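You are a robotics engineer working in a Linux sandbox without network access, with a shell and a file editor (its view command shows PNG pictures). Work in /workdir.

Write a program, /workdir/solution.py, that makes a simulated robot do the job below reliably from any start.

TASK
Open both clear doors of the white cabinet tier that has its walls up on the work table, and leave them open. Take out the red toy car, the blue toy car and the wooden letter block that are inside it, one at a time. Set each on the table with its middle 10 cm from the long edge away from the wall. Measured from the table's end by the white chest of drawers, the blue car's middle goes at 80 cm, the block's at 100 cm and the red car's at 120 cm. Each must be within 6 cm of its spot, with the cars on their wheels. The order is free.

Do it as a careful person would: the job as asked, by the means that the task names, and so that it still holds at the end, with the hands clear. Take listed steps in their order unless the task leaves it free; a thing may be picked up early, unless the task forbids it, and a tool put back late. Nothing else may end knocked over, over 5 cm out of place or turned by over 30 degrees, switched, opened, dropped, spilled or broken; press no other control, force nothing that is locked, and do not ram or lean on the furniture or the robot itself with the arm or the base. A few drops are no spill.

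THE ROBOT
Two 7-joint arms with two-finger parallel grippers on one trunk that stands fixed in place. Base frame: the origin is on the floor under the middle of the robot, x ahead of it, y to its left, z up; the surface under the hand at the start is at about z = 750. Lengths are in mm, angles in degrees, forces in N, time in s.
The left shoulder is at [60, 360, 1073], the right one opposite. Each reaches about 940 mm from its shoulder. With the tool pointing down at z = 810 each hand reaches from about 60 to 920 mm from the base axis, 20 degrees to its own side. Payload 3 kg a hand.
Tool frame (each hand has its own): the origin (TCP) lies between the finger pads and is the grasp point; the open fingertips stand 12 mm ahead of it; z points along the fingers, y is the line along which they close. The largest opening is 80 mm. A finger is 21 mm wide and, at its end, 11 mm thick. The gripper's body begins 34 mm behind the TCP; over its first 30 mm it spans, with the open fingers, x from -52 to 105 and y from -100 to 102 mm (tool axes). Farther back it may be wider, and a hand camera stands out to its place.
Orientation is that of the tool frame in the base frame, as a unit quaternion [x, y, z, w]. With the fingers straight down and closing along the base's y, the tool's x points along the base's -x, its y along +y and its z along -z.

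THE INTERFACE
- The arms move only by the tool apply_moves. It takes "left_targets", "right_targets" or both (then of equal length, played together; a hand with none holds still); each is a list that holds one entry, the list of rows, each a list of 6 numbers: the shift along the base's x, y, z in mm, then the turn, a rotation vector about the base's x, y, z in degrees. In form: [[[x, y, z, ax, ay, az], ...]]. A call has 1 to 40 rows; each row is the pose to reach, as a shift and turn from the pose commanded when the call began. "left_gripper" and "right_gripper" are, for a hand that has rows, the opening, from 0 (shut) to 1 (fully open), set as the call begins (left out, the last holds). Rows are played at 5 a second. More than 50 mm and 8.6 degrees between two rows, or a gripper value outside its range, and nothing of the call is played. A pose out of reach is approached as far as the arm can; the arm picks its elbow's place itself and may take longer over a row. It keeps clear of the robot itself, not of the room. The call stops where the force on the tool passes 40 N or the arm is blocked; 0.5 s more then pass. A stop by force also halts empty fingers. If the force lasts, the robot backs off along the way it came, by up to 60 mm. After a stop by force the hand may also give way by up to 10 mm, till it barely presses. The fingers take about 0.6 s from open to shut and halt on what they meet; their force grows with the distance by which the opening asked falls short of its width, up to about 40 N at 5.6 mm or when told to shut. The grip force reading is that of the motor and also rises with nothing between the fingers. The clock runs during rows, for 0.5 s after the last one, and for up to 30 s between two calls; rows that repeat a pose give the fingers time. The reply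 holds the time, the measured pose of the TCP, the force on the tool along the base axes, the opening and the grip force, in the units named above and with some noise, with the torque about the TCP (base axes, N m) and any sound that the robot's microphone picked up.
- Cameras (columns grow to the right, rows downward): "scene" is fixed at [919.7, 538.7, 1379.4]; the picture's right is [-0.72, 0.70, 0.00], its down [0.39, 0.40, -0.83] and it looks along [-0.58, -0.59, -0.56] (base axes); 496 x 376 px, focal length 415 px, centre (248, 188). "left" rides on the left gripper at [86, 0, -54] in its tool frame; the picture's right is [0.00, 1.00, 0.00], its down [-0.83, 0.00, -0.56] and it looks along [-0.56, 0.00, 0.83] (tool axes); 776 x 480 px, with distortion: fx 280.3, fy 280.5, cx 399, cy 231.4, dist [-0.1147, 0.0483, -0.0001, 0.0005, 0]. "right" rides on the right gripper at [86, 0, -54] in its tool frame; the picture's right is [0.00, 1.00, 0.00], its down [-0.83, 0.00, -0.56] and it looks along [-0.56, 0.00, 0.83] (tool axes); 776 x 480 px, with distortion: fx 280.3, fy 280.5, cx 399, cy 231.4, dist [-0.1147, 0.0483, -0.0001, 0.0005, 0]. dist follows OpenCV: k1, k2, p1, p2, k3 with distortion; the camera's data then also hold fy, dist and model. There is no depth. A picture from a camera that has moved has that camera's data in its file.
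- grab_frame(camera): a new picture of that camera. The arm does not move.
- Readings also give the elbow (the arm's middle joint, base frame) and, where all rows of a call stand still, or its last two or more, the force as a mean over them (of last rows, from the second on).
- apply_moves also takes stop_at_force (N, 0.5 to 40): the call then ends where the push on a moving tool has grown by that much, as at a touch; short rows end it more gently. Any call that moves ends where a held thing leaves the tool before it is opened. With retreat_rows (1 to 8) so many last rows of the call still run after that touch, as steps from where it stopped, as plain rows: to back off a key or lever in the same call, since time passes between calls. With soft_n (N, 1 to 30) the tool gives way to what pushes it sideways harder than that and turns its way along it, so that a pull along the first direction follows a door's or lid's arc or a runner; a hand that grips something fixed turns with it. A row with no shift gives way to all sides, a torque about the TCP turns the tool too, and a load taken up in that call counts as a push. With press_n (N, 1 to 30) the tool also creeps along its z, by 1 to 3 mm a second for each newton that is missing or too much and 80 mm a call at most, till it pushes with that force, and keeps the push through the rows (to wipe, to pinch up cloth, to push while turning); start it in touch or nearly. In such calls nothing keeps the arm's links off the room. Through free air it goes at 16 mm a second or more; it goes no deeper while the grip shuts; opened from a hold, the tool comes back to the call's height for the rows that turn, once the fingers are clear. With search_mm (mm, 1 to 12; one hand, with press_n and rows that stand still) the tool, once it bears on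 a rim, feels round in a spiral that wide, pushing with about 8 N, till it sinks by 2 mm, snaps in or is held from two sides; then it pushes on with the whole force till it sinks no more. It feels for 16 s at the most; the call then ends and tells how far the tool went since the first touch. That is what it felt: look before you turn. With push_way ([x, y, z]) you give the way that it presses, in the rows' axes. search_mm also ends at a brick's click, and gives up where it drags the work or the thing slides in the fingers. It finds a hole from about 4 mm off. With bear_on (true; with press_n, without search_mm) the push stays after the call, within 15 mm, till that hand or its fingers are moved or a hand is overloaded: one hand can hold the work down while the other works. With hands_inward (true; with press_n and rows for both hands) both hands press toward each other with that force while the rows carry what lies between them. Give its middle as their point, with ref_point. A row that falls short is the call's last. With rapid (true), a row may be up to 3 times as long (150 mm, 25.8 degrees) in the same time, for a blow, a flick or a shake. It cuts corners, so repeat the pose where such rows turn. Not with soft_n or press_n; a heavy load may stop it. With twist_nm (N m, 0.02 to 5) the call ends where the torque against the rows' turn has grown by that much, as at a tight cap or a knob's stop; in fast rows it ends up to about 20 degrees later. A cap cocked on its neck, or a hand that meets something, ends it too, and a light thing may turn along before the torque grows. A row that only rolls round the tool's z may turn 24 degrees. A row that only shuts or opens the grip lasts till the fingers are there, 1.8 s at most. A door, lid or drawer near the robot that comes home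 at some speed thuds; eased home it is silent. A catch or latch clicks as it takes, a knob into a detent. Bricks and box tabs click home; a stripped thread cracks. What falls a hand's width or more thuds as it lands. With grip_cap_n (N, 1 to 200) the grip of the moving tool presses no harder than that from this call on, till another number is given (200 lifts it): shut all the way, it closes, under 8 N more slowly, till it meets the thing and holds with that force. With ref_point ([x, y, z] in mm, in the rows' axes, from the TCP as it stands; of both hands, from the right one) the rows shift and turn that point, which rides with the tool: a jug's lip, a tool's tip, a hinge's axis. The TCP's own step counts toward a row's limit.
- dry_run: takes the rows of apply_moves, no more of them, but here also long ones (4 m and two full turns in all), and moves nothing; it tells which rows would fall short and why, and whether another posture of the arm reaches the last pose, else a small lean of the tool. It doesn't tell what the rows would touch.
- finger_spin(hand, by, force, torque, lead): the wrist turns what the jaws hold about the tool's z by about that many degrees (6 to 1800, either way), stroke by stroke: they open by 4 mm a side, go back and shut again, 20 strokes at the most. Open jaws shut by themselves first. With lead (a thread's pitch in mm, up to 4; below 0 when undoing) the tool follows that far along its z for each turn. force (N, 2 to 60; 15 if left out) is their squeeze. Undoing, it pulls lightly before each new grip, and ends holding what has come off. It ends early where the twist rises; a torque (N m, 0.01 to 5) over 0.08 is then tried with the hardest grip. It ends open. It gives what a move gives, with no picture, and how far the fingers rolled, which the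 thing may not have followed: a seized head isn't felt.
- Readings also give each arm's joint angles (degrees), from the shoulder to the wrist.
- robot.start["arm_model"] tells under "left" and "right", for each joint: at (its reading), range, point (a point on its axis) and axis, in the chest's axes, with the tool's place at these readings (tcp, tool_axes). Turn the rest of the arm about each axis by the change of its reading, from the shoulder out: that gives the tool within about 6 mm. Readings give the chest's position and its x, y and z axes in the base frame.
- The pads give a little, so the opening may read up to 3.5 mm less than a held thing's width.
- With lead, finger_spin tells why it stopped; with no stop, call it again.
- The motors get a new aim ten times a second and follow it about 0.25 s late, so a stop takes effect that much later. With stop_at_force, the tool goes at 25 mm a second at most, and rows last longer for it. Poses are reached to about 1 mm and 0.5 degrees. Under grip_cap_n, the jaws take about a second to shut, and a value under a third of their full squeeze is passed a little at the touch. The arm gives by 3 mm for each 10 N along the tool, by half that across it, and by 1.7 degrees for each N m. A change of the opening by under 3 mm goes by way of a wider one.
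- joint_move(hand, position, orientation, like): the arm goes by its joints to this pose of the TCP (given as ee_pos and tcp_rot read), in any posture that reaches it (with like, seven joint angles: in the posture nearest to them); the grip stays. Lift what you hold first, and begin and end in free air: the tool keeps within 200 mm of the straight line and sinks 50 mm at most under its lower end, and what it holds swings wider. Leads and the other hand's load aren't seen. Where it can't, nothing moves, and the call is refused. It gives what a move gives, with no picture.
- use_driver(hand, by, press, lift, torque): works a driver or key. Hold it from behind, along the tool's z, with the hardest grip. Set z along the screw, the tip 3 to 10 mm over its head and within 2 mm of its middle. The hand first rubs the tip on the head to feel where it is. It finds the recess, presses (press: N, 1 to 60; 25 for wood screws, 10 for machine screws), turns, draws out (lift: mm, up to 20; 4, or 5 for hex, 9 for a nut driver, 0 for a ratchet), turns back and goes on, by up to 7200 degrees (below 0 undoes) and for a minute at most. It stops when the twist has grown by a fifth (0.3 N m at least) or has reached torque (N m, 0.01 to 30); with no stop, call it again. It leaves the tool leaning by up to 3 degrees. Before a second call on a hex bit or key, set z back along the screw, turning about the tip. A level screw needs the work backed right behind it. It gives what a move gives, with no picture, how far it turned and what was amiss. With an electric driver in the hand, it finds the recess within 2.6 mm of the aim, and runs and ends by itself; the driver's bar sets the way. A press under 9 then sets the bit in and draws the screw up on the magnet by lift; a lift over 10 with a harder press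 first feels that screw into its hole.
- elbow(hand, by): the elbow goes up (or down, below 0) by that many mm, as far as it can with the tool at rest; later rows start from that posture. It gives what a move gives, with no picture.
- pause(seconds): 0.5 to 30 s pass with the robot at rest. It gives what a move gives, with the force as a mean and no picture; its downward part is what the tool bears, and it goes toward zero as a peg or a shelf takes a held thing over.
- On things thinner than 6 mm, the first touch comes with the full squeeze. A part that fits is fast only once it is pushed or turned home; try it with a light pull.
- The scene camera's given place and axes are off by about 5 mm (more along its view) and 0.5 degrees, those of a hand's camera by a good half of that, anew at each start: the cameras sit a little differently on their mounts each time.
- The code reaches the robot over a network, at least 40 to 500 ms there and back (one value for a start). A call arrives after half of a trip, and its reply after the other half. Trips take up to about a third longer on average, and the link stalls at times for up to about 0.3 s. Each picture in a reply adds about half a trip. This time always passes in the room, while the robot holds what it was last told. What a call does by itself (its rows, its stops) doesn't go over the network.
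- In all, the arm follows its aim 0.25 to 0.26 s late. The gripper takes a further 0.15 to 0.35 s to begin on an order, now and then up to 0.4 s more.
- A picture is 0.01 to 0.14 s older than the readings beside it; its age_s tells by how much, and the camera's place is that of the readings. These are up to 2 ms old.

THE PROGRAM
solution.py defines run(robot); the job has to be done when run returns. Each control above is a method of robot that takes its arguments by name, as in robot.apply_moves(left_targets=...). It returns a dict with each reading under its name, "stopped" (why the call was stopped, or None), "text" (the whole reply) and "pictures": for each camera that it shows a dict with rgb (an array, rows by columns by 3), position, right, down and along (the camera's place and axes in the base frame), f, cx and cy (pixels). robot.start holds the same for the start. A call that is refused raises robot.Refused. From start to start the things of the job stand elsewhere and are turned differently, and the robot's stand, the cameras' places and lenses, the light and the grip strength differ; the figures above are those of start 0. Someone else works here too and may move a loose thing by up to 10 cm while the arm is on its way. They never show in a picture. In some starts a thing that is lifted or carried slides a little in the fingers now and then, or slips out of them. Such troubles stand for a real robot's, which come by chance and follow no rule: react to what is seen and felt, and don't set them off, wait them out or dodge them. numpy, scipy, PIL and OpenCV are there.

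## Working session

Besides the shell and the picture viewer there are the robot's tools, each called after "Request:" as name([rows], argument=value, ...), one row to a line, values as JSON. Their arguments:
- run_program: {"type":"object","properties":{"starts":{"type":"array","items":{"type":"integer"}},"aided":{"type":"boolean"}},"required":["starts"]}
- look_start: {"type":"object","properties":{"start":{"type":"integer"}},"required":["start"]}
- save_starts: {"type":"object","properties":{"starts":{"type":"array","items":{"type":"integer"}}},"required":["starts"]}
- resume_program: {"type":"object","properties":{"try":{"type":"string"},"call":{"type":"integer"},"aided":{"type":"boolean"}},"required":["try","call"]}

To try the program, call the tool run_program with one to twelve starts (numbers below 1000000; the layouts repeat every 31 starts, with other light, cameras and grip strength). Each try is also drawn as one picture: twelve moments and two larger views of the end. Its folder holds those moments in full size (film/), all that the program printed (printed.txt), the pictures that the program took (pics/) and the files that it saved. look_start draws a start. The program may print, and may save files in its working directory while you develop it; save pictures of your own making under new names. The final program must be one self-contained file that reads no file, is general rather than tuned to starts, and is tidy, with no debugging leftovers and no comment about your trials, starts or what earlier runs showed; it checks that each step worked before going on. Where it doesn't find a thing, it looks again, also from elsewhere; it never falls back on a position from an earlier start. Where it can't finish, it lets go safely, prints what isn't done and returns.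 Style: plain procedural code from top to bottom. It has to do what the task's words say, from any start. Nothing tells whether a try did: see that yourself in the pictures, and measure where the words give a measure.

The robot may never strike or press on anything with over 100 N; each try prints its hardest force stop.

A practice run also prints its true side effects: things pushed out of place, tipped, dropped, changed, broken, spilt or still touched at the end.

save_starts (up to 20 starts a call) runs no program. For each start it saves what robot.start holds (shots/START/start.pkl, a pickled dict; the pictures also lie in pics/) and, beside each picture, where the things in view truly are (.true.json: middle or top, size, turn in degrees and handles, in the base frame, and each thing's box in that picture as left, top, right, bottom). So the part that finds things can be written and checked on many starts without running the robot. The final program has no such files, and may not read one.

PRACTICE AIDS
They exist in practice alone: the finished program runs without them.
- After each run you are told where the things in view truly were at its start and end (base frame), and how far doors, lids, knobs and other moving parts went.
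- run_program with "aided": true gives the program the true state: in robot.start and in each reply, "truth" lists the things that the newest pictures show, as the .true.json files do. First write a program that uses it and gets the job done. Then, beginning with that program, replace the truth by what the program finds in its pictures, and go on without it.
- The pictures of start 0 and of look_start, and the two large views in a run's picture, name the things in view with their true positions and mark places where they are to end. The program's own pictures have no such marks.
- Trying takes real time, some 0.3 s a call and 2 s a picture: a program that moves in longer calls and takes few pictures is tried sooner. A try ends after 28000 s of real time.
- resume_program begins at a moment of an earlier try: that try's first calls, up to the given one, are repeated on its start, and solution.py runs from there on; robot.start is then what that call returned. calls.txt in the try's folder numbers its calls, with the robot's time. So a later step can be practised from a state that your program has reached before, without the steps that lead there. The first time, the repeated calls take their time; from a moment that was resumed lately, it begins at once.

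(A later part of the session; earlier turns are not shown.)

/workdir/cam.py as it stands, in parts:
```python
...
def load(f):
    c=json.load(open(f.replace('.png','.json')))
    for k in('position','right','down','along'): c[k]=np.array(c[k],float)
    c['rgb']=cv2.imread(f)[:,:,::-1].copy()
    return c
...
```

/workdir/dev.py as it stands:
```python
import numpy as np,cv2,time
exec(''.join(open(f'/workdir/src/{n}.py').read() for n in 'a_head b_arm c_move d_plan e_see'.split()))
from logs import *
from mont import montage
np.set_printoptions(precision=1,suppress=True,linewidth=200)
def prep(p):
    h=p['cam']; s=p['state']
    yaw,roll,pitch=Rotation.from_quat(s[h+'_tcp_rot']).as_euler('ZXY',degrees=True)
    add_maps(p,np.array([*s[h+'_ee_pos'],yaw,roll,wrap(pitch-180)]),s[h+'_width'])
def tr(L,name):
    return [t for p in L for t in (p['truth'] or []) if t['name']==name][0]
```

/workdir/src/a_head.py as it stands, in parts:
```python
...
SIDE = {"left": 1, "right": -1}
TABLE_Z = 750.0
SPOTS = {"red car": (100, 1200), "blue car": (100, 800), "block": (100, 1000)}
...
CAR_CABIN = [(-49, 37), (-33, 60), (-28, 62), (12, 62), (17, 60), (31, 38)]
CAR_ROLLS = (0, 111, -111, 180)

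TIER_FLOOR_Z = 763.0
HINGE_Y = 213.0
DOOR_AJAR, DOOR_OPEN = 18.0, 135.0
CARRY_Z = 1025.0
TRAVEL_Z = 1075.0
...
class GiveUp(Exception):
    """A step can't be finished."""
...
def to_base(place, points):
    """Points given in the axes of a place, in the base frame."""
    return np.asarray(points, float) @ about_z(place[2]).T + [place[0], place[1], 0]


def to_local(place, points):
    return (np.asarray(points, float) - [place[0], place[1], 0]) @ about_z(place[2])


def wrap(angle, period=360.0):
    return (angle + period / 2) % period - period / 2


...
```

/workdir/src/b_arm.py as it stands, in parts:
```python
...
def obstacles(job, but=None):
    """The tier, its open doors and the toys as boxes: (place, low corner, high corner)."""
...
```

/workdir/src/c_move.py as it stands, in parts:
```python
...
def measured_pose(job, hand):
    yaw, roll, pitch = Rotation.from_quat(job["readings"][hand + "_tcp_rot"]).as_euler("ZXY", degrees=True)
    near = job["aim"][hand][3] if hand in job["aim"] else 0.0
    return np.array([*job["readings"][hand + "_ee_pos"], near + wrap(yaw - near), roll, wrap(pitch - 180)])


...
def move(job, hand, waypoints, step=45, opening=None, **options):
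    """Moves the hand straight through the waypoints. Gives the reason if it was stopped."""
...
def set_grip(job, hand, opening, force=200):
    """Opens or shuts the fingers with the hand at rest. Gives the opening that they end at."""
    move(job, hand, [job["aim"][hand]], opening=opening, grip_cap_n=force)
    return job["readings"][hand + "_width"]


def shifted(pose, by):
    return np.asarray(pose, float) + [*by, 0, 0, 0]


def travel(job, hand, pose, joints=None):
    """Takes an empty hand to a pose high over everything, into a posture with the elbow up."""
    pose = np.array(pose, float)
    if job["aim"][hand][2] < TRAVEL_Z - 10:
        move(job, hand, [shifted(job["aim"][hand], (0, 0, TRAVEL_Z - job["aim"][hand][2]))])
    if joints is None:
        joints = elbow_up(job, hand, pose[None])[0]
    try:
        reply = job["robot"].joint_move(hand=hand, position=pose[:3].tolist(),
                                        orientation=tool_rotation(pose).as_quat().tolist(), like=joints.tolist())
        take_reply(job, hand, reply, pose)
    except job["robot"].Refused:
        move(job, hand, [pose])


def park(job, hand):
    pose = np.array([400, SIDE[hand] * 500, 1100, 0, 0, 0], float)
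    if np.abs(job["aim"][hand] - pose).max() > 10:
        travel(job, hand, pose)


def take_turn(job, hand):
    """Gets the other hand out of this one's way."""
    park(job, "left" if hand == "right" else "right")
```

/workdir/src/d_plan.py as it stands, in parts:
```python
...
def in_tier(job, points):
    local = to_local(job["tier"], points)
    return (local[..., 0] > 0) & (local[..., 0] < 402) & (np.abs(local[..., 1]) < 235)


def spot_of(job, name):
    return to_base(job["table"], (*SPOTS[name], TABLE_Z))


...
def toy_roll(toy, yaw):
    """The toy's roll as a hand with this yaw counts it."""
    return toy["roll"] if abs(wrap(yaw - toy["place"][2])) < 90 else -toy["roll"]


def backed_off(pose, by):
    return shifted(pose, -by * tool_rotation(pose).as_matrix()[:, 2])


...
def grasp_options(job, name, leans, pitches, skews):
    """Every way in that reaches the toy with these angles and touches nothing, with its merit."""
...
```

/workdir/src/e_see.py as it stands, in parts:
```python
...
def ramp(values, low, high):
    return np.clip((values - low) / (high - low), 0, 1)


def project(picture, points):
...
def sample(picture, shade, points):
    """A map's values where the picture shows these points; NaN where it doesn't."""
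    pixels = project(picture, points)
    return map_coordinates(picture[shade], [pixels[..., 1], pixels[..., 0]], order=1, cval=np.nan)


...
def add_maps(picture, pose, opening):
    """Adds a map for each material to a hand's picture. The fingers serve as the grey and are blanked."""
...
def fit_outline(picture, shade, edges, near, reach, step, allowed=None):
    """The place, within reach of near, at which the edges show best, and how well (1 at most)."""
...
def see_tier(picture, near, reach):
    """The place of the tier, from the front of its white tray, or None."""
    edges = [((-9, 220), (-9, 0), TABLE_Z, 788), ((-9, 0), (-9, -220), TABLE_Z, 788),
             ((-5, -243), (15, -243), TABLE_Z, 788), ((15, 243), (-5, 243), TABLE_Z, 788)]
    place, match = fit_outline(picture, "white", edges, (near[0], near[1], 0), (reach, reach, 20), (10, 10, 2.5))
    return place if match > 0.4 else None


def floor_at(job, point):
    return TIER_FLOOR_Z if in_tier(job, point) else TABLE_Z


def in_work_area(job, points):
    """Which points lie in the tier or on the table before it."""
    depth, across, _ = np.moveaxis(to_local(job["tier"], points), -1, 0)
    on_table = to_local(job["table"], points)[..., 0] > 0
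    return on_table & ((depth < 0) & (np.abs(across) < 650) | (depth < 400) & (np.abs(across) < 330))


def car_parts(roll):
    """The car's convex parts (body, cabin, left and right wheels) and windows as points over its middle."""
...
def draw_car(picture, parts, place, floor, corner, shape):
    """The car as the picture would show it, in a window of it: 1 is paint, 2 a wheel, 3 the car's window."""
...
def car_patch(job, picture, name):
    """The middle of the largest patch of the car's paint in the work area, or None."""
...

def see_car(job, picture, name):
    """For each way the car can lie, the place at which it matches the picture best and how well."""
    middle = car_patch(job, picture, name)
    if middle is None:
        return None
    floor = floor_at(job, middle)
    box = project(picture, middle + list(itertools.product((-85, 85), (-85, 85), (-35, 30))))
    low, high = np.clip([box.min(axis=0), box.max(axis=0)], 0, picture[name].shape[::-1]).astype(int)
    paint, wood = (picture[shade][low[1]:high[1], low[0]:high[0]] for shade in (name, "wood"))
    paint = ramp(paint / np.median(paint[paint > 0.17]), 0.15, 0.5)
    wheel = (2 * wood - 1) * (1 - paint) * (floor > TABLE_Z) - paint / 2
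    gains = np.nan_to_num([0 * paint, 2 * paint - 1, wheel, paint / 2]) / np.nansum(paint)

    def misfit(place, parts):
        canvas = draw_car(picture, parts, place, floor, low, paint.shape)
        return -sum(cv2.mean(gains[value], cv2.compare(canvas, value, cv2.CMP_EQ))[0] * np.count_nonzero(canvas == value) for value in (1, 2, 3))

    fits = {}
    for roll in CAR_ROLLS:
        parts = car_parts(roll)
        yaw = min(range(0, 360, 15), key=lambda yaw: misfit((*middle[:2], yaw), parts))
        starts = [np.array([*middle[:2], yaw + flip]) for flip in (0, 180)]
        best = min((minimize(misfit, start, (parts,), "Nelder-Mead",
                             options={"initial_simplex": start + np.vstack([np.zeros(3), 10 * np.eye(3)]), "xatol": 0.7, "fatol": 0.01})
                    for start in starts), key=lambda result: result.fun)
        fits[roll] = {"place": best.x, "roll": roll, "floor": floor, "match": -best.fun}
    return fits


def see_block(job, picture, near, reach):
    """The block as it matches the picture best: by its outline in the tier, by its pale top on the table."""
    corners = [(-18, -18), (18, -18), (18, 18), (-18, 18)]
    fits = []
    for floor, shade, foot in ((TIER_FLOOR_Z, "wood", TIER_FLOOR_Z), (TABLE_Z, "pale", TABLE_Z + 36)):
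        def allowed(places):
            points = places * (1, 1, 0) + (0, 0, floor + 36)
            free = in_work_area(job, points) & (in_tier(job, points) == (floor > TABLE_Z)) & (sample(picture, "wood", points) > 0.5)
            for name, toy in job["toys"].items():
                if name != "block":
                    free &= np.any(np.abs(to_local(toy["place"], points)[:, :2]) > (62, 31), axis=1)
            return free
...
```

```bash
cd /workdir && python - <<'E'
p='/workdir/src/e_see.py'; s=open(p).read()
a=s.index('def see_car')
s=s[:a]+'''def see_car(job, picture, name):
    """The car as its outline matches the picture best, of all the ways it can lie, or None."""
    middle = car_patch(job, picture, name)
    if middle is None:
        return None
    floor = TIER_FLOOR_Z if in_tier(job, middle) else TABLE_Z
    box = project(picture, middle + list(itertools.product((-85, 85), (-85, 85), (-35, 30))))
    low, high = np.clip([box.min(axis=0), box.max(axis=0)], 0, picture[name].shape[::-1]).astype(int)
    paint, wood = (picture[shade][low[1]:high[1], low[0]:high[0]] for shade in (name, "wood"))
    paint = ramp(paint / np.median(paint[paint > 0.17]), 0.15, 0.5)
    wheel = (2 * wood - 1) * (1 - paint) * (floor > TABLE_Z) - paint / 2
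    gains = np.nan_to_num([2 * paint - 1, wheel, paint / 2]) / np.nansum(paint)

    def misfit(place, parts):
        canvas = draw_car(picture, parts, place, floor, low, paint.shape)
        return -sum(gain[canvas == value].sum() for value, gain in enumerate(gains, 1))

    fits, before = [], job["toys"].get(name)
    for roll in CAR_ROLLS:
        parts = car_parts(roll)
        yaw = min(range(0, 360, 15), key=lambda yaw: misfit((*middle[:2], yaw), parts))
        for start in np.array([[*middle[:2], yaw], [*middle[:2], yaw + 180]]):
            simplex = start + np.vstack([np.zeros(3), 10 * np.eye(3)])
            fit = minimize(misfit, start, (parts,), "Nelder-Mead", options={"initial_simplex": simplex, "xatol": 0.7, "fatol": 0.01})
            in_view = np.isfinite(sample(picture, name, to_base(fit.x, np.vstack(parts[:2])) + (0, 0, floor))).mean()
            as_before = before is not None and before["roll"] == roll and distance(before["place"], fit.x) < 25
            fits.append({"place": fit.x, "roll": roll, "floor": floor,
                         "match": (0.07 * as_before - fit.fun) * min(1, in_view / 0.8)})
    return max(fits, key=lambda fit: fit["match"])


def see_block(job, picture):
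    """The block as it matches the picture best: by its outline in the tier, by its pale top on the table."""
    corners = np.array([(-18, -18), (18, -18), (18, 18), (-18, 18)])
    fits = []
    for floor, shade, foot in ((TIER_FLOOR_Z, "wood", TIER_FLOOR_Z), (TABLE_Z, "pale", TABLE_Z + 36)):
        def allowed(places):
            tops = places * (1, 1, 0) + (0, 0, floor + 36)
            free = in_work_area(job, tops) & (in_tier(job, tops) == (floor > TABLE_Z)) & (sample(picture, "wood", tops) > 0.5)
            for car in (toy for name, toy in job["toys"].items() if name != "block"):
                free &= np.any(np.abs(to_local(car["place"], tops)[:, :2]) > (62, 31), axis=1)
            return free

        edges = [(0.85 * start + 0.15 * end, 0.15 * start + 0.85 * end, foot, floor + 36)
                 for start, end in zip(corners, np.roll(corners, -1, axis=0))]
        place, match = fit_outline(picture, shade, edges, (*job["tier"][:2], 0), (450, 450, 37.5), (5, 5, 15), allowed)
        fits.append({"place": place, "roll": 0, "floor": floor, "match": match})
    return max(fits, key=lambda fit: fit["match"])


def see_toy(job, picture, name):
    """The toy's place, roll and floor and how well they match the picture, or None if it doesn't show."""
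    toy = see_block(job, picture) if name == "block" else see_car(job, picture, name)
    return toy if toy is not None and toy["match"] > FAIR_MATCH else None


def look(job, hand):
    picture = job["robot"].grab_frame(camera=hand)["pictures"][hand]
    add_maps(picture, measured_pose(job, hand), job["readings"][hand + "_width"])
    return picture


'''
s=s.replace('''def floor_at(job, point):
    return TIER_FLOOR_Z if in_tier(job, point) else TABLE_Z


''','')
open(p,'w').write(s)
p='/workdir/src/a_head.py'; s=open(p).read()
s=s.replace('''def wrap(angle''','''def distance(one, other):
    """The distance across the table."""
    return np.hypot(one[0] - other[0], one[1] - other[1])


def wrap(angle''')
s=s.replace('''CAR_ROLLS = (0, 111, -111, 180)
''','''CAR_ROLLS = (0, 111, -111, 180)
FAIR_MATCH, GOOD_MATCH = 0.45, 0.65
''').replace('DOOR_AJAR, DOOR_OPEN = 18.0, 135.0','DOOR_AJAR, DOOR_OPEN = 19.0, 135.0')
open(p,'w').write(s)
E
cat > src/f_job.py <<'E'
# ---------------------------------------------------------------- finding

def view_from(job, hand, pose):
    take_turn(job, hand)
    travel(job, hand, pose)
    return look(job, hand)


def tier_pose(job, depth, across, z, yaw=0, roll=0, pitch=0):
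    """A pose given in the tier's axes."""
    return np.array([*to_base(job["tier"], (depth, across, z)), job["tier"][2] + yaw, roll, pitch])


def find_table(job):
    for x, y, yaw in ((380, -620, -80), (300, -720, -90), (420, -520, -100)):
        job["table"] = see_table(view_from(job, "right", (x, y, 1100, yaw, 0, -10)))
        if job["table"] is not None:
            return
    raise GiveUp("the table's corner wasn't found")


def find_tier(job, hand):
    """Looks for the tier from close by where it was last seen, and from farther back if it isn't there."""
    for x, y in ((430, 0), (330, 100), (330, -100), (520, 0)):
        if job["tier"] is not None:
            place = see_tier(view_from(job, hand, tier_pose(job, -70, 0, TRAVEL_Z)), job["tier"], 120)
            if place is not None:
                job["tier"] = place
                return
        job["tier"] = see_tier(view_from(job, hand, (x, y, 1090, 0, 0, 0)), (600, 0), 220)
    if job["tier"] is None:
        raise GiveUp("the tier wasn't found")


def find_toys(job, hand, names):
    """Looks over the tier and the table, from more and more places, till the named toys are seen well."""
    find_tier(job, hand)
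    other = "left" if hand == "right" else "right"
    views = [(hand, tier_pose(job, 100, SIDE[hand] * 30, TRAVEL_Z)),
             (hand, (*to_base(job["table"], (150, 1000 + SIDE[hand] * 30, TRAVEL_Z)), job["table"][2], 0, 8))]
    for eye in (hand, other):
        side = SIDE[eye]
        views += [(eye, tier_pose(job, -190, side * 300, TRAVEL_Z)), (eye, tier_pose(job, -130, side * 200, TRAVEL_Z, -side * 90)),
                  (eye, tier_pose(job, 150, side * 120, TRAVEL_Z, -side * 90)), (eye, tier_pose(job, 130, side * 290, TRAVEL_Z))]
    matches = dict.fromkeys(SPOTS, 0.0)
    for eye, pose in views:
        picture = view_from(job, eye, pose)
        for name in SPOTS:
            toy = see_toy(job, picture, name)
            if toy is not None and toy["match"] > max(matches[name], 0 if name in names else GOOD_MATCH):
                job["toys"][name], matches[name] = toy, toy["match"]
        if all(matches[name] > GOOD_MATCH for name in names):
            break
    for name in names:
        if matches[name] == 0:
            job["toys"].pop(name, None)


# ---------------------------------------------------------------- the doors

def push_ajar(job, hand):
    """Reaches over the top bar with one finger and pushes the door off its magnet from inside."""
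    side = SIDE[hand]

    def fingertip_at(depth, z):
        return tier_pose(job, depth - 20, side * 140, z + 37, -side * 90, -side * 45)

    travel(job, hand, tier_pose(job, 5, side * 140, TRAVEL_Z + 10, -side * 90))
    move(job, hand, [fingertip_at(25, 1000)], opening=80)
    if not move(job, hand, [fingertip_at(25, 927)], stop_at_force=6):
        for _ in range(3):
            move(job, hand, [fingertip_at(-30, 927)], step=3, stop_at_force=3.5)
            if distance(job["aim"][hand], fingertip_at(-30, 927)) < 18:
                break
        move(job, hand, [fingertip_at(25, 927)], step=20)
    move(job, hand, [fingertip_at(25, 1010)])


def door_pose(job, hand, angle, z):
    """The pose with a finger on each side of the door when it is open by this angle."""
    side, turn = SIDE[hand], np.radians(angle)
    return tier_pose(job, -150 * np.sin(turn), side * (HINGE_Y - 150 * np.cos(turn)), z, side * (90 - angle))


def feels_door(job, hand):
    """Pinches lightly, and leaves the fingers loose round what they found."""
    thickness = set_grip(job, hand, 0, force=8)
    set_grip(job, hand, 16)
    return 1.5 < thickness < 9


def swing_open(job, hand, angle):
    """Takes the door's top edge loosely between the fingers and leads it round. Tells if it got there."""
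    travel(job, hand, door_pose(job, hand, angle, TRAVEL_Z))
    move(job, hand, [door_pose(job, hand, angle, 995)], opening=44)
    held = not move(job, hand, [door_pose(job, hand, angle, 945)], stop_at_force=6) and feels_door(job, hand)
    if held:
        arc = [door_pose(job, hand, turn, 945) for turn in np.linspace(angle, DOOR_OPEN, 25)[1:]]
        held = not move(job, hand, arc) and feels_door(job, hand)
    set_grip(job, hand, 44)
    rise(job, hand)
    set_grip(job, hand, 80)
    return held


def open_door(job, hand):
    for angles in ([DOOR_AJAR], [DOOR_AJAR, 33, 47], np.arange(DOOR_AJAR, DOOR_OPEN, 14)):
        find_tier(job, hand)
        push_ajar(job, hand)
        for angle in angles:
            if swing_open(job, hand, angle):
                job["open"].append(hand)
                return
    raise GiveUp(f"the {hand} door didn't open")


# ---------------------------------------------------------------- the toys

def in_place(job, name):
    toy = job["toys"].get(name)
    return toy is not None and toy["roll"] == 0 and distance(toy["place"], spot_of(job, name)) < 30


def holds(job, hand):
    return job["holding"] == hand and 25 < job["readings"][hand + "_width"] < 68


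def let_go(job, hand, lowest):
    """Lowers what the hand holds till it rests on something, then opens and backs off."""
    down = shifted(job["aim"][hand], (0, 0, lowest - job["aim"][hand][2]))
    move(job, hand, [down], step=4, stop_at_force=5)
    set_grip(job, hand, 80)
    job["holding"] = None
    move(job, hand, [backed_off(job["aim"][hand], 65)], step=15)


def still_there(job, hand, name, within):
    """Looks at the toy again and keeps what shows. Tells if it lies as it did."""
    before, toy = job["toys"][name], see_toy(job, look(job, hand), name)
    if toy is None:
        return False
    job["toys"][name] = toy
    turned = abs(wrap(toy["place"][2] - before["place"][2], 90 if name == "block" else 180))
    return (distance(toy["place"], before["place"]) < within and turned < (25 if name == "block" else 10)
            and toy_roll(toy, before["place"][2]) % 360 == before["roll"] % 360)


def pick_up(job, name, plan):
    """Goes in to the toy, looking twice on the way, and lifts it to the hover. Tells if it is in the hand."""
    hand, (ready, hover, above, grasp) = plan["hand"], plan["in"]
    planned = job["toys"][name]["place"]
    take_turn(job, hand)
    travel(job, hand, ready, plan["joints"])
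    move(job, hand, [hover], opening=plan["opening"])
    if not still_there(job, hand, name, 18):
        return False
    above = shifted(above, (job["toys"][name]["place"] - planned) * (1, 1, 0))
    if move(job, hand, [above], stop_at_force=8) is None and still_there(job, hand, name, 9):
        grasp = shifted(grasp, (job["toys"][name]["place"] - planned) * (1, 1, 0))
        move(job, hand, [grasp], stop_at_force=6)
        if job["aim"][hand][2] < grasp[2] + 7:
            job["holding"] = hand
            set_grip(job, hand, 0)
        if not holds(job, hand):
            set_grip(job, hand, plan["opening"])
            job["holding"] = None
    if job["aim"][hand][2] < above[2] - 5:
        move(job, hand, [above], step=20)
    move(job, hand, [hover], step=30)
    return holds(job, hand)


def set_down(job, name, plan):
    """Carries the toy out and lets it go. Tells if it was then seen where it was left."""
    hand, (_, clear, low, over, release) = plan["hand"], plan["out"]
    upright = job["toys"][name]["roll"] == 0
    stopped = move(job, hand, [clear, low, over], step=35)
    if not holds(job, hand):
        if job["aim"][hand][2] < CARRY_Z - 10:
            move(job, hand, [clear])
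        return False
    let_go(job, hand, release[2] - 25 if upright or stopped else release[2])
    del job["toys"][name]
    toy = see_toy(job, look(job, hand), name) if upright else None
    if toy is not None:
        job["toys"][name] = toy
    rise(job, hand)
    return toy is not None


def bring(job, name):
    """Fetches one toy to its spot, finding it anew whenever it has moved, slipped or been tipped."""
    for _ in range(8):
        if name not in job["toys"] or in_place(job, name):
            return
        plan = plan_fetch(job, name)
        if plan is None:
            return
        done = pick_up(job, name, plan) and set_down(job, name, plan)
        job["holding"] = None
        if not done:
            rise(job, plan["hand"])
            set_grip(job, plan["hand"], 80)
            find_toys(job, plan["hand"], [name])


# ---------------------------------------------------------------- the job

def run(robot):
    job = {"robot": robot, "readings": dict(robot.start), "arms": robot.start["arm_model"], "aim": {},
           "table": None, "tier": None, "toys": {}, "open": [], "holding": None}
    for hand in SIDE:
        job["aim"][hand] = measured_pose(job, hand)
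    try:
        find_table(job)
        for hand in ("right", "left"):
            open_door(job, hand)
        find_toys(job, "left", SPOTS)
        for _ in range(3):
            for name in SPOTS:
                bring(job, name)
            find_toys(job, "left", SPOTS)
            if all(in_place(job, name) for name in SPOTS):
                break
    except (GiveUp, robot.Refused) as reason:
        print("Stopped:", reason)
    for hand in SIDE:
        if holds(job, hand):
            let_go(job, hand, TABLE_Z + 15)
        park(job, hand)
    undone = [f"the {hand} door isn't open" for hand in SIDE if hand not in job["open"]]
    undone += [f"the {name} isn't on its spot" for name in SPOTS if not in_place(job, name)]
    print("Not done: " + "; ".join(undone) if undone else "Done: both doors are open and the three toys are on their spots.")
E
python - <<'E'
p='/workdir/src/c_move.py'; s=open(p).read()
s=s.replace('''def travel(job, hand, pose, joints=None):
    """Takes an empty hand to a pose high over everything, into a posture with the elbow up."""
    pose = np.array(pose, float)
    if job["aim"][hand][2] < TRAVEL_Z - 10:
        move(job, hand, [shifted(job["aim"][hand], (0, 0, TRAVEL_Z - job["aim"][hand][2]))])
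''','''def rise(job, hand):
    """Lifts the hand straight up over everything; over the tier, where the arm is stretched, it also comes nearer."""
    pose = job["aim"][hand]
    if pose[2] < TRAVEL_Z - 10:
        nearer = max(0, pose[0] - 700) if pose[2] > CARRY_Z - 10 else 0
        move(job, hand, [shifted(pose, (-nearer, 0, TRAVEL_Z - pose[2]))])


def travel(job, hand, pose, joints=None):
    """Takes an empty hand to a pose high over everything, into a posture with the elbow up."""
    pose = np.array(pose, float)
    rise(job, hand)
''')
open(p,'w').write(s)
E
cat > src/dev_log.py <<'E'

import pickle,time
LOG=[]; OUT=open('dev.txt','w')
def say(*a): print(*a,file=OUT,flush=True)
np.set_printoptions(precision=1,suppress=True,linewidth=200)
class Spy:
    def __init__(s,robot): s.r=robot; s.start=robot.start; s.Refused=robot.Refused; s.last=dict(robot.start); s.truth=robot.start.get('truth'); s.n=0
    def __getattr__(s,name):
        def call(**kw):
            try: r=getattr(s.r,name)(**kw)
            except s.Refused as e:
                say('  REFUSED',name,e); raise
            s.truth=r.get('truth'); s.n+=1
            if name=='grab_frame':
                p=dict(r['pictures'][kw['camera']]); p['truth']=r.get('truth'); p['cam']=kw['camera']; p['tag']=str(s.n)
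                p['state']={k:v for k,v in s.last.items() if k.startswith(('left_','right_','time'))}
                LOG.append(p)
                say(s.n,'PIC',len(LOG)-1,*([[(t['name'][:3],*map(int,t['centre']),t['yaw'],t['tilt']) for t in r['truth'] if t['name'] in('toy car','letter block')],[t['centre'][:2] for t in r['truth'] if t['name']=='base tier door frame'],[t['now'] for t in r['truth'] if t['name'] in('base tier left door','base tier right door')]] if r.get('truth') else []))
            elif 'time_s' in r:
                s.last.update(r)
                h=kw.get('hand') or ('left' if 'left_targets' in kw else 'right')
                std=('left_','right_','chest','time_s','left joints','right joints')
                say(s.n,'%5.1f'%r['time_s'],name[0],h[0],np.round(r[h+'_ee_pos']).astype(int),'F',np.round(r[h+'_ft_force']).astype(int),'w',r[h+'_width'],'J',np.round(r[h+'_joint angles']).astype(int),*[l[:130] for l in r['text'].split('\n') if not l.startswith(std)])
            return r
        return call
def traced(f,show):
    def g(*a,**k):
        t=time.process_time(); r=f(*a,**k); say('    >',f.__name__,show(a,r),'%.1fs'%(time.process_time()-t)); return r
    return g
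see_table=traced(see_table,lambda a,r:r); see_tier=traced(see_tier,lambda a,r:r)
see_car=traced(see_car,lambda a,r:r and (a[2],r['place'],r['roll'],round(float(r['match']),2)))
see_block=traced(see_block,lambda a,r:r and (r['place'],r['floor'],round(float(r['match']),2)))
plan_fetch=traced(plan_fetch,lambda a,r:r and (a[1],r['hand'],r['in'][3],round(float(r['gap'])),r['joints'].round(),r['out'][4]))
_run=run
def run(robot):
    try: _run(Spy(robot))
    finally: pickle.dump(LOG,open('log.pkl','wb'))
E
cat > build.sh <<'E'
#!/bin/bash
cd /workdir/src
cat a_head.py b_arm.py c_move.py d_plan.py e_see.py f_job.py "$@" > ../solution.py
python -c "import ast;ast.parse(open('../solution.py').read())" && wc -l ../solution.py
E
chmod +x build.sh; ./build.sh dev_log.py; sed -i "s/d_plan e_see'/d_plan e_see f_job'/" dev.py
cat > cover3.py <<'E'
from dev import *
import sys,pickle
rng=np.random.default_rng(int(sys.argv[3]) if len(sys.argv)>3 else 0)
st=pickle.load(open('shots/0/start.pkl','rb'))
def mk(X,Y):
    toy=lambda u,v,yaw:{'place':np.array([X+u,Y+v,yaw],float),'roll':0,'floor':763.}
    return {'readings':st,'arms':st['arm_model'],'tier':np.array([X,Y,0.]),'table':np.array([230. if X>600 else 180.,-1000,0]),'toys':{'red car':toy(181,110,-90),'blue car':toy(181,-110,-90),'block':toy(151,0,-90)}}
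L=[(559,0),(615,0),(584,-35),(561,-50),(584,-94),(584,19),(634,16),(608,0),(584,-40),(584,-40)]
def overlap(job,n):
    t=job['toys'][n]; h=(18,18) if n=='block' else (62,31)
    pts=to_base(t['place'],[(a*h[0],b*h[1],z) for a in np.linspace(-1,1,7) for b in(-1,0,1) for z in((780,) if n=='block' else (780,800))])
    for pl,lo,hi in obstacles(job,n):
        l=to_local(pl,pts)
        if (np.linalg.norm(l-np.clip(l,lo,hi),axis=1)<2).any(): return True
    return False
def show(b): return b and (b['hand'],b['in'][3][3:],round(b['gap']),b['out'][4])
if __name__=='__main__':
  mode=sys.argv[1]; res=[]; T=[]
  for i in range(int(sys.argv[2])):
    X,Y=L[rng.integers(len(L))] if mode!='nom' else L[i//3%10]; n=['red car','blue car','block'][i%3]
    job=mk(X,Y)
    for m in list(SPOTS)[:i%3]: job['toys'][m].update(place=np.array([*spot_of(job,m)[:2],90]),floor=750.)
    t=job['toys'][n]; p0=t['place'].copy()
    while mode!='nom':
        if mode=='move':
            a=rng.uniform(0,6.28);r=rng.uniform(50,100); t['place']=p0+[r*np.cos(a),r*np.sin(a),rng.uniform(-15,15)]
        elif mode=='drop':
            t['place']=np.array([X+rng.uniform(20,380),Y+rng.uniform(-200,200),rng.uniform(-180,180)]); t['roll']=0 if n=='block' else rng.choice([0,0,180,111,-111])
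        else:
            t['place']=np.array([rng.uniform(job['table'][0]+30,X-25),rng.uniform(-380,380),rng.uniform(-180,180)]); t['floor']=750.; t['roll']=0 if n=='block' else rng.choice([0,0,180,111,-111])
        if not overlap(job,n): break
    t0=time.time(); b=plan_fetch(job,n); res.append(b is not None); T.append(time.time()-t0)
    if b is None or mode=='nom': print(X,Y,n,t['place']-[X,Y,0],t['roll'],show(b), len(grasp_options(job,n,(0,),(0,-20,20),(0,))))
  print(np.mean(res),np.mean(T),np.max(T))
E
python cover3.py nom 21
```

```text
866 ../solution.py
559 0 red car [181. 110. -90.] 0 ('left', array([-90.,   0.,  10.]), 24, array([280. , 200. , 784.4, -90. ,   0. ,  10. ])) 14
559 0 blue car [ 181. -110.  -90.] 0 ('right', array([90.,  0., 10.]), 24, array([ 280. , -200. ,  784.4,   90. ,    0. ,   10. ])) 14
559 0 block [151.   0. -90.] 0 ('right', array([ 0.,  0., 10.]), 38, array([280.,   0., 771.,   0.,   0.,  10.])) 16
615 0 red car [181. 110. -90.] 0 ('left', array([-90.,   0.,  10.]), 20, array([330. , 200. , 784.4, -90. ,   0. ,  10. ])) 6
615 0 blue car [ 181. -110.  -90.] 0 ('right', array([90.,  0., 10.]), 20, array([ 330. , -200. ,  784.4,   90. ,    0. ,   10. ])) 6
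615 0 block [151.   0. -90.] 0 ('right', array([ 90.,   0., -10.]), 14, array([330.,   0., 771.,   0.,   0., -10.])) 8
584 -35 red car [181. 110. -90.] 0 ('left', array([-90.,   0.,  10.]), 24, array([280. , 200. , 784.4, -90. ,   0. ,  10. ])) 15
584 -35 blue car [ 181. -110.  -90.] 0 ('right', array([90.,  0., 10.]), 24, array([ 280. , -200. ,  784.4,   90. ,    0. ,   10. ])) 11
584 -35 block [151.   0. -90.] 0 ('right', array([ 90.,   0., -10.]), 17, array([280.,   0., 771.,   0.,   0., -10.])) 12
561 -50 red car [181. 110. -90.] 0 ('left', array([-90.,   0.,  10.]), 24, array([280. , 200. , 784.4, -90. ,   0. ,  10. ])) 15
561 -50 blue car [ 181. -110.  -90.] 0 ('right', array([-90.,   0.,  10.]), 23, array([ 280. , -200. ,  784.4,  -90. ,    0. ,   10. ])) 11
561 -50 block [151.   0. -90.] 0 ('right', array([ 0.,  0., 10.]), 40, array([280.,   0., 771.,   0.,   0.,  10.])) 12
584 -94 red car [181. 110. -90.] 0 ('right', array([-90.,   0.,  20.]), 37, array([280. , 200. , 788.1, -90. ,   0. ,  20. ])) 13
584 -94 blue car [ 181. -110.  -90.] 0 ('right', array([-90.,   0.,   0.]), 33, array([ 280., -200.,  783.,   90.,    0.,    0.])) 11
584 -94 block [151.   0. -90.] 0 ('right', array([ 0.,  0., 10.]), 42, array([280.,   0., 771.,   0.,   0.,  10.])) 12
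584 19 red car [181. 110. -90.] 0 ('left', array([-90.,   0.,  10.]), 24, array([280. , 200. , 784.4, -90. ,   0. ,  10. ])) 10
584 19 blue car [ 181. -110.  -90.] 0 ('right', array([90.,  0., 10.]), 24, array([ 280. , -200. ,  784.4,   90. ,    0. ,   10. ])) 10
584 19 block [151.   0. -90.] 0 ('left', array([-90.,   0., -10.]), 17, array([ 280.,    0.,  771., -180.,    0.,  -10.])) 16
634 16 red car [181. 110. -90.] 0 ('left', array([90.,  0., 10.]), 32, array([330. , 200. , 784.4,  90. ,   0. ,  10. ])) 6
634 16 blue car [ 181. -110.  -90.] 0 ('right', array([-90.,   0.,  10.]), 26, array([ 330. , -200. ,  784.4,  -90. ,    0. ,   10. ])) 6
634 16 block [151.   0. -90.] 0 ('left', array([-90.,   0., -20.]), 12, array([ 330.,    0.,  771., -180.,    0.,  -20.])) 8
1.0 0.8587296463194347 1.4366369247436523
```

Request:
run_program(starts=[0,2,18,5], aided=true)

```text
start 0: the program ran to its end; ended at 351 s after 146 calls; force stops 0; side effects: none; picture: runs/008_start0/film.png
truly, at the start (base frame, mm): base tier left door middle [559.0, 109.0, 871.0], turned to 0.0 degrees (shut 0.0, open 150.0); base tier right door middle [559.0, -109.0, 871.0], turned to 0.0 degrees (shut 0.0, open 150.0); toy car middle [740.0, 110.0, 794.0], turned -90.0 degrees; work table front strip top [305.0, 0.0, 750.0], turned -90.0 degrees; toy car middle [740.0, -110.0, 794.0], turned -90.0 degrees; letter block middle [710.0, 0.0, 781.0], turned -90.0 degrees; base tier right snap bead middle [760.0, -233.0, 967.0], slid to 0.0 (shut 0.0, open 4.0); base tier right side panel middle [760.0, -235.0, 872.0], turned to 90.0 degrees (shut 0.0, open 90.0); base tier left snap bead middle [760.0, 233.0, 967.0], slid to 0.0 (shut 0.0, open 4.0); base tier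 front snap bead middle [561.0, 0.0, 967.0], slid to 0.0 (shut 0.0, open 4.0); base tier left side panel middle [760.0, 235.0, 872.0], turned to 90.0 degrees (shut 0.0, open 90.0); base tier door frame middle [559.0, 0.0, 846.0], turned to 90.0 degrees (shut 0.0, open 90.0); next tier right door middle [587.0, 461.0, 768.0], turned to -0.0 degrees (shut 0.0, open 150.0); next tier right side panel middle [685.0, 428.0, 779.0], turned to -0.0 degrees (shut 0.0, open 90.0); rubber mallet middle [515.0, -470.0, 779.0], turned -86.0 degrees; next tier door frame middle [562.0, 570.0, 768.0], turned to -0.0 degrees (shut 0.0, open 90.0)
truly, at the end (base frame, mm): base tier left door middle [554.0, 338.0, 871.0], turned to 149.7 degrees (shut 0.0, open 150.0); base tier right door middle [481.0, -250.0, 871.0], turned to 137.0 degrees (shut 0.0, open 150.0); toy car middle [283.0, 205.0, 781.0], turned -90.0 degrees; work table front strip top [305.0, 0.0, 750.0], turned -90.0 degrees; toy car middle [282.0, -194.0, 781.0], turned -90.0 degrees; letter block middle [282.0, 6.0, 768.0], turned -180.0 degrees; rubber mallet middle [515.0, -470.0, 779.0], turned -86.0 degrees; next tier door frame middle [562.0, 570.0, 768.0], turned to -0.0 degrees (shut 0.0, open 90.0); next tier right door middle [587.0, 461.0, 768.0], turned to -0.0 degrees (shut 0.0, open 150.0); sponge middle [510.0, -720.0, 766.0]; next tier left door middle [587.0, 679.0, 768.0], turned to -0.0 degrees (shut 0.0, open 150.0); next tier right side panel middle [685.0, 428.0, 779.0], turned to -0.0 degrees (shut 0.0, open 90.0)
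truly, parts that move: base tier left door turns from 0 (shut) to 150 (open) degrees: 0 at the start, 0 to 149.9 on the way, 149.7 at the end; base tier right door turns from 0 (shut) to 150 (open) degrees: 0 at the start, 0 to 137 on the way, 137 at the end; base tier right snap bead slides from 0 (shut) to 4 (open) mm: 0 at the start, 0 to 0 on the way, 0 at the end; base tier right side panel turns from 0 (shut) to 90 (open) degrees: 90 at the start, 90 to 90 on the way, 90 at the end; base tier left snap bead slides from 0 (shut) to 4 (open) mm: 0 at the start, 0 to 0 on the way, 0 at the end; base tier front snap bead slides from 0 (shut) to 4 (open) mm: 0 at the start, 0 to 0 on the way, 0 at the end; base tier left side panel turns from 0 (shut) to 90 (open) degrees: 90 at the start, 90 to 90 on the way, 90 at the end; base tier door frame turns from 0 (shut) to 90 (open) degrees: 90 at the start, 89.9 to 90 on the way, 90 at the end
Done: both doors are open and the three toys are on their spots.

start 2: the program ran to its end; ended at 345 s after 163 calls; force stops 0; side effects: none; picture: runs/008_start2/film.png
truly, at the start (base frame, mm): base tier left door middle [615.0, 109.0, 871.0], turned to 0.0 degrees (shut 0.0, open 150.0); base tier right door middle [615.0, -109.0, 871.0], turned to 0.0 degrees (shut 0.0, open 150.0); toy car middle [796.0, 110.0, 794.0], turned -90.0 degrees; work table front strip top [355.0, 0.0, 750.0], turned -90.0 degrees; toy car middle [796.0, -110.0, 794.0], turned -90.0 degrees; letter block middle [766.0, 0.0, 781.0], turned -90.0 degrees; base tier front snap bead middle [617.0, 0.0, 967.0], slid to 0.0 (shut 0.0, open 4.0); base tier door frame middle [615.0, 0.0, 846.0], turned to 90.0 degrees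 (shut 0.0, open 90.0); base tier right snap bead middle [816.0, -234.0, 967.0], slid to 0.0 (shut 0.0, open 4.0); base tier right side panel middle [816.0, -235.0, 872.0], turned to 90.0 degrees (shut 0.0, open 90.0); base tier left side panel middle [816.0, 235.0, 872.0], turned to 90.0 degrees (shut 0.0, open 90.0); next tier right door middle [643.0, 461.0, 768.0], turned to -0.0 degrees (shut 0.0, open 150.0); next tier right side panel middle [741.0, 428.0, 779.0], turned to -0.0 degrees (shut 0.0, open 90.0); base tier middle [816.0, 0.0, 769.0], turned -90.0 degrees; next tier door frame middle [618.0, 570.0, 768.0], turned to -0.0 degrees (shut 0.0, open 90.0)
truly, at the end (base frame, mm): base tier left door middle [539.0, 287.0, 871.0], turned to 135.2 degrees (shut 0.0, open 150.0); base tier right door middle [540.0, -286.0, 871.0], turned to 134.4 degrees (shut 0.0, open 150.0); toy car middle [335.0, 204.0, 781.0], turned -90.0 degrees; work table front strip top [355.0, 0.0, 750.0], turned -90.0 degrees; toy car middle [332.0, -196.0, 781.0], turned -91.0 degrees; letter block middle [345.0, 5.0, 768.0], turned -90.0 degrees; rubber mallet middle [565.0, -470.0, 779.0], turned -86.0 degrees; next tier door frame middle [618.0, 570.0, 768.0], turned to -0.0 degrees (shut 0.0, open 90.0); next tier right door middle [643.0, 461.0, 768.0], turned to -0.0 degrees (shut 0.0, open 150.0); sponge middle [560.0, -720.0, 766.0]; next tier left door middle [643.0, 679.0, 768.0], turned to -0.0 degrees (shut 0.0, open 150.0)
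truly, parts that move: base tier left door turns from 0 (shut) to 150 (open) degrees: 0 at the start, 0 to 135.2 on the way, 135.2 at the end; base tier right door turns from 0 (shut) to 150 (open) degrees: 0 at the start, 0 to 134.4 on the way, 134.4 at the end; base tier front snap bead slides from 0 (shut) to 4 (open) mm: 0 at the start, 0 to 0 on the way, 0 at the end; base tier door frame turns from 0 (shut) to 90 (open) degrees: 90 at the start, 90 to 90 on the way, 90 at the end; base tier right snap bead slides from 0 (shut) to 4 (open) mm: 0 at the start, 0 to 0 on the way, 0 at the end; base tier right side panel turns from 0 (shut) to 90 (open) degrees: 90 at the start, 90 to 90 on the way, 90 at the end; base tier left side panel turns from 0 (shut) to 90 (open) degrees: 90 at the start, 90 to 90 on the way, 90 at the end; next tier right door turns from 0 (shut) to 150 (open) degrees: -0 at the start, -0 to -0 on the way, -0 at the end
Done: both doors are open and the three toys are on their spots.

start 18: the program ran to its end; ended at 277 s after 123 calls; force stops 1, the hardest at 40 N; side effects: none; picture: runs/008_start18/film.png
truly, at the start (base frame, mm): base tier left door middle [584.0, 20.0, 871.0], turned to 0.0 degrees (shut 0.0, open 150.0); base tier right door middle [584.0, -198.0, 871.0], turned to 0.0 degrees (shut 0.0, open 150.0); toy car middle [765.0, 21.0, 794.0], turned -90.0 degrees; work table front strip top [305.0, -50.0, 750.0], turned -90.0 degrees; toy car middle [765.0, -199.0, 794.0], turned -90.0 degrees; letter block middle [735.0, -89.0, 781.0], turned -90.0 degrees; base tier left side panel middle [785.0, 146.0, 872.0], turned to 90.0 degrees (shut 0.0, open 90.0); base tier front snap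 bead middle [586.0, -89.0, 967.0], slid to 0.0 (shut 0.0, open 4.0); base tier right snap bead middle [785.0, -322.0, 967.0], slid to 0.0 (shut 0.0, open 4.0); next tier right side panel middle [710.0, 339.0, 779.0], turned to -0.0 degrees (shut 0.0, open 90.0); base tier door frame middle [584.0, -89.0, 846.0], turned to 90.0 degrees (shut 0.0, open 90.0); next tier right door middle [612.0, 372.0, 768.0], turned to -0.0 degrees (shut 0.0, open 150.0); base tier right side panel middle [785.0, -324.0, 872.0], turned to 90.0 degrees (shut 0.0, open 90.0); next tier door frame middle [587.0, 481.0, 768.0], turned to -0.0 degrees (shut 0.0, open 90.0); base tier middle [785.0, -89.0, 769.0], turned -90.0 degrees; rubber mallet middle [515.0, -520.0, 779.0], turned -86.0 degrees
truly, at the end (base frame, mm): base tier left door middle [493.0, 151.0, 871.0], turned to 101.4 degrees (shut 0.0, open 150.0); base tier right door middle [490.0, -317.0, 871.0], turned to 101.5 degrees (shut 0.0, open 150.0); toy car middle [279.0, 158.0, 781.0], turned 90.0 degrees; work table front strip top [305.0, -50.0, 750.0], turned -90.0 degrees; toy car middle [288.0, -242.0, 781.0], turned -90.0 degrees; letter block middle [279.0, -42.0, 768.0], turned -90.0 degrees; rubber mallet middle [515.0, -520.0, 779.0], turned -86.0 degrees; next tier door frame middle [587.0, 481.0, 768.0], turned to -0.0 degrees (shut 0.0, open 90.0); next tier left door middle [612.0, 590.0, 768.0], turned to -0.0 degrees (shut 0.0, open 150.0); next tier right door middle [612.0, 372.0, 768.0], turned to -0.0 degrees (shut 0.0, open 150.0); sponge middle [510.0, -770.0, 766.0]
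truly, parts that move: base tier left door turns from 0 (shut) to 150 (open) degrees: 0 at the start, 0 to 134.7 on the way, 101.4 at the end; base tier right door turns from 0 (shut) to 150 (open) degrees: 0 at the start, 0 to 135.9 on the way, 101.5 at the end; base tier left side panel turns from 0 (shut) to 90 (open) degrees: 90 at the start, 90 to 90 on the way, 90 at the end; base tier front snap bead slides from 0 (shut) to 4 (open) mm: 0 at the start, 0 to 0 on the way, 0 at the end; base tier right snap bead slides from 0 (shut) to 4 (open) mm: 0 at the start, 0 to 0 on the way, 0 at the end; next tier right side panel turns from 0 (shut) to 90 (open) degrees: -0 at the start, -0 to -0 on the way, -0 at the end; base tier door frame turns from 0 (shut) to 90 (open) degrees: 90 at the start, 89.5 to 90 on the way, 90 at the end; next tier right door turns from 0 (shut) to 150 (open) degrees: -0 at the start, -0 to -0 on the way, -0 at the end
Done: both doors are open and the three toys are on their spots.

start 5: the program ran to its end; ended at 26 s after 15 calls; force stops 0; side effects: none; picture: runs/008_start5/film.png
truly, at the start (base frame, mm): base tier left door middle [584.0, 67.0, 871.0], turned to 0.0 degrees (shut 0.0, open 150.0); base tier right door middle [584.0, -151.0, 871.0], turned to 0.0 degrees (shut 0.0, open 150.0); toy car middle [765.0, 68.0, 794.0], turned -90.0 degrees; work table front strip top [305.0, 0.0, 750.0], turned -90.0 degrees; toy car middle [765.0, -152.0, 794.0], turned -90.0 degrees; letter block middle [735.0, -42.0, 781.0], turned -90.0 degrees; base tier left snap bead middle [785.0, 191.0, 967.0], slid to 0.0 (shut 0.0, open 4.0); base tier front snap bead middle [586.0, -42.0, 967.0], slid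 to 0.0 (shut 0.0, open 4.0); base tier left side panel middle [785.0, 193.0, 872.0], turned to 90.0 degrees (shut 0.0, open 90.0); base tier right snap bead middle [785.0, -276.0, 967.0], slid to 0.0 (shut 0.0, open 4.0); base tier right side panel middle [785.0, -277.0, 872.0], turned to 90.0 degrees (shut 0.0, open 90.0); base tier door frame middle [584.0, -42.0, 846.0], turned to 90.0 degrees (shut 0.0, open 90.0); rubber mallet middle [515.0, -470.0, 779.0], turned -86.0 degrees; next tier right side panel middle [710.0, 386.0, 779.0], turned to -0.0 degrees (shut 0.0, open 90.0); base tier middle [785.0, -42.0, 769.0], turned -90.0 degrees; next tier right door middle [612.0, 419.0, 768.0], turned to -0.0 degrees (shut 0.0, open 150.0)
truly, at the end (base frame, mm): base tier left door middle [584.0, 67.0, 871.0], turned to 0.0 degrees (shut 0.0, open 150.0); base tier right door middle [584.0, -151.0, 871.0], turned to 0.0 degrees (shut 0.0, open 150.0); toy car middle [765.0, 68.0, 794.0], turned -90.0 degrees; work table front strip top [305.0, 0.0, 750.0], turned -90.0 degrees; toy car middle [765.0, -152.0, 794.0], turned -90.0 degrees; letter block middle [735.0, -42.0, 781.0], turned -90.0 degrees; rubber mallet middle [515.0, -470.0, 779.0], turned -86.0 degrees; next tier door frame middle [587.0, 528.0, 768.0], turned to -0.0 degrees (shut 0.0, open 90.0); next tier right door middle [612.0, 419.0, 768.0], turned to -0.0 degrees (shut 0.0, open 150.0); sponge middle [510.0, -720.0, 766.0]; next tier left door middle [612.0, 637.0, 768.0], turned to -0.0 degrees (shut 0.0, open 150.0)
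truly, parts that move: base tier left door turns from 0 (shut) to 150 (open) degrees: 0 at the start, 0 to 0 on the way, 0 at the end; base tier right door turns from 0 (shut) to 150 (open) degrees: 0 at the start, 0 to 0 on the way, 0 at the end; base tier left snap bead slides from 0 (shut) to 4 (open) mm: 0 at the start, 0 to 0 on the way, 0 at the end; base tier front snap bead slides from 0 (shut) to 4 (open) mm: 0 at the start, 0 to 0 on the way, 0 at the end; base tier left side panel turns from 0 (shut) to 90 (open) degrees: 90 at the start, 90 to 90 on the way, 90 at the end; base tier right snap bead slides from 0 (shut) to 4 (open) mm: 0 at the start, 0 to 0 on the way, 0 at the end; base tier right side panel turns from 0 (shut) to 90 (open) degrees: 90 at the start, 90 to 90 on the way, 90 at the end; base tier door frame turns from 0 (shut) to 90 (open) degrees: 90 at the start, 90 to 90 on the way, 90 at the end
Stopped: the tier wasn't found
Not done: the left door isn't open; the right door isn't open; the red car isn't on its spot; the blue car isn't on its spot; the block isn't on its spot
```

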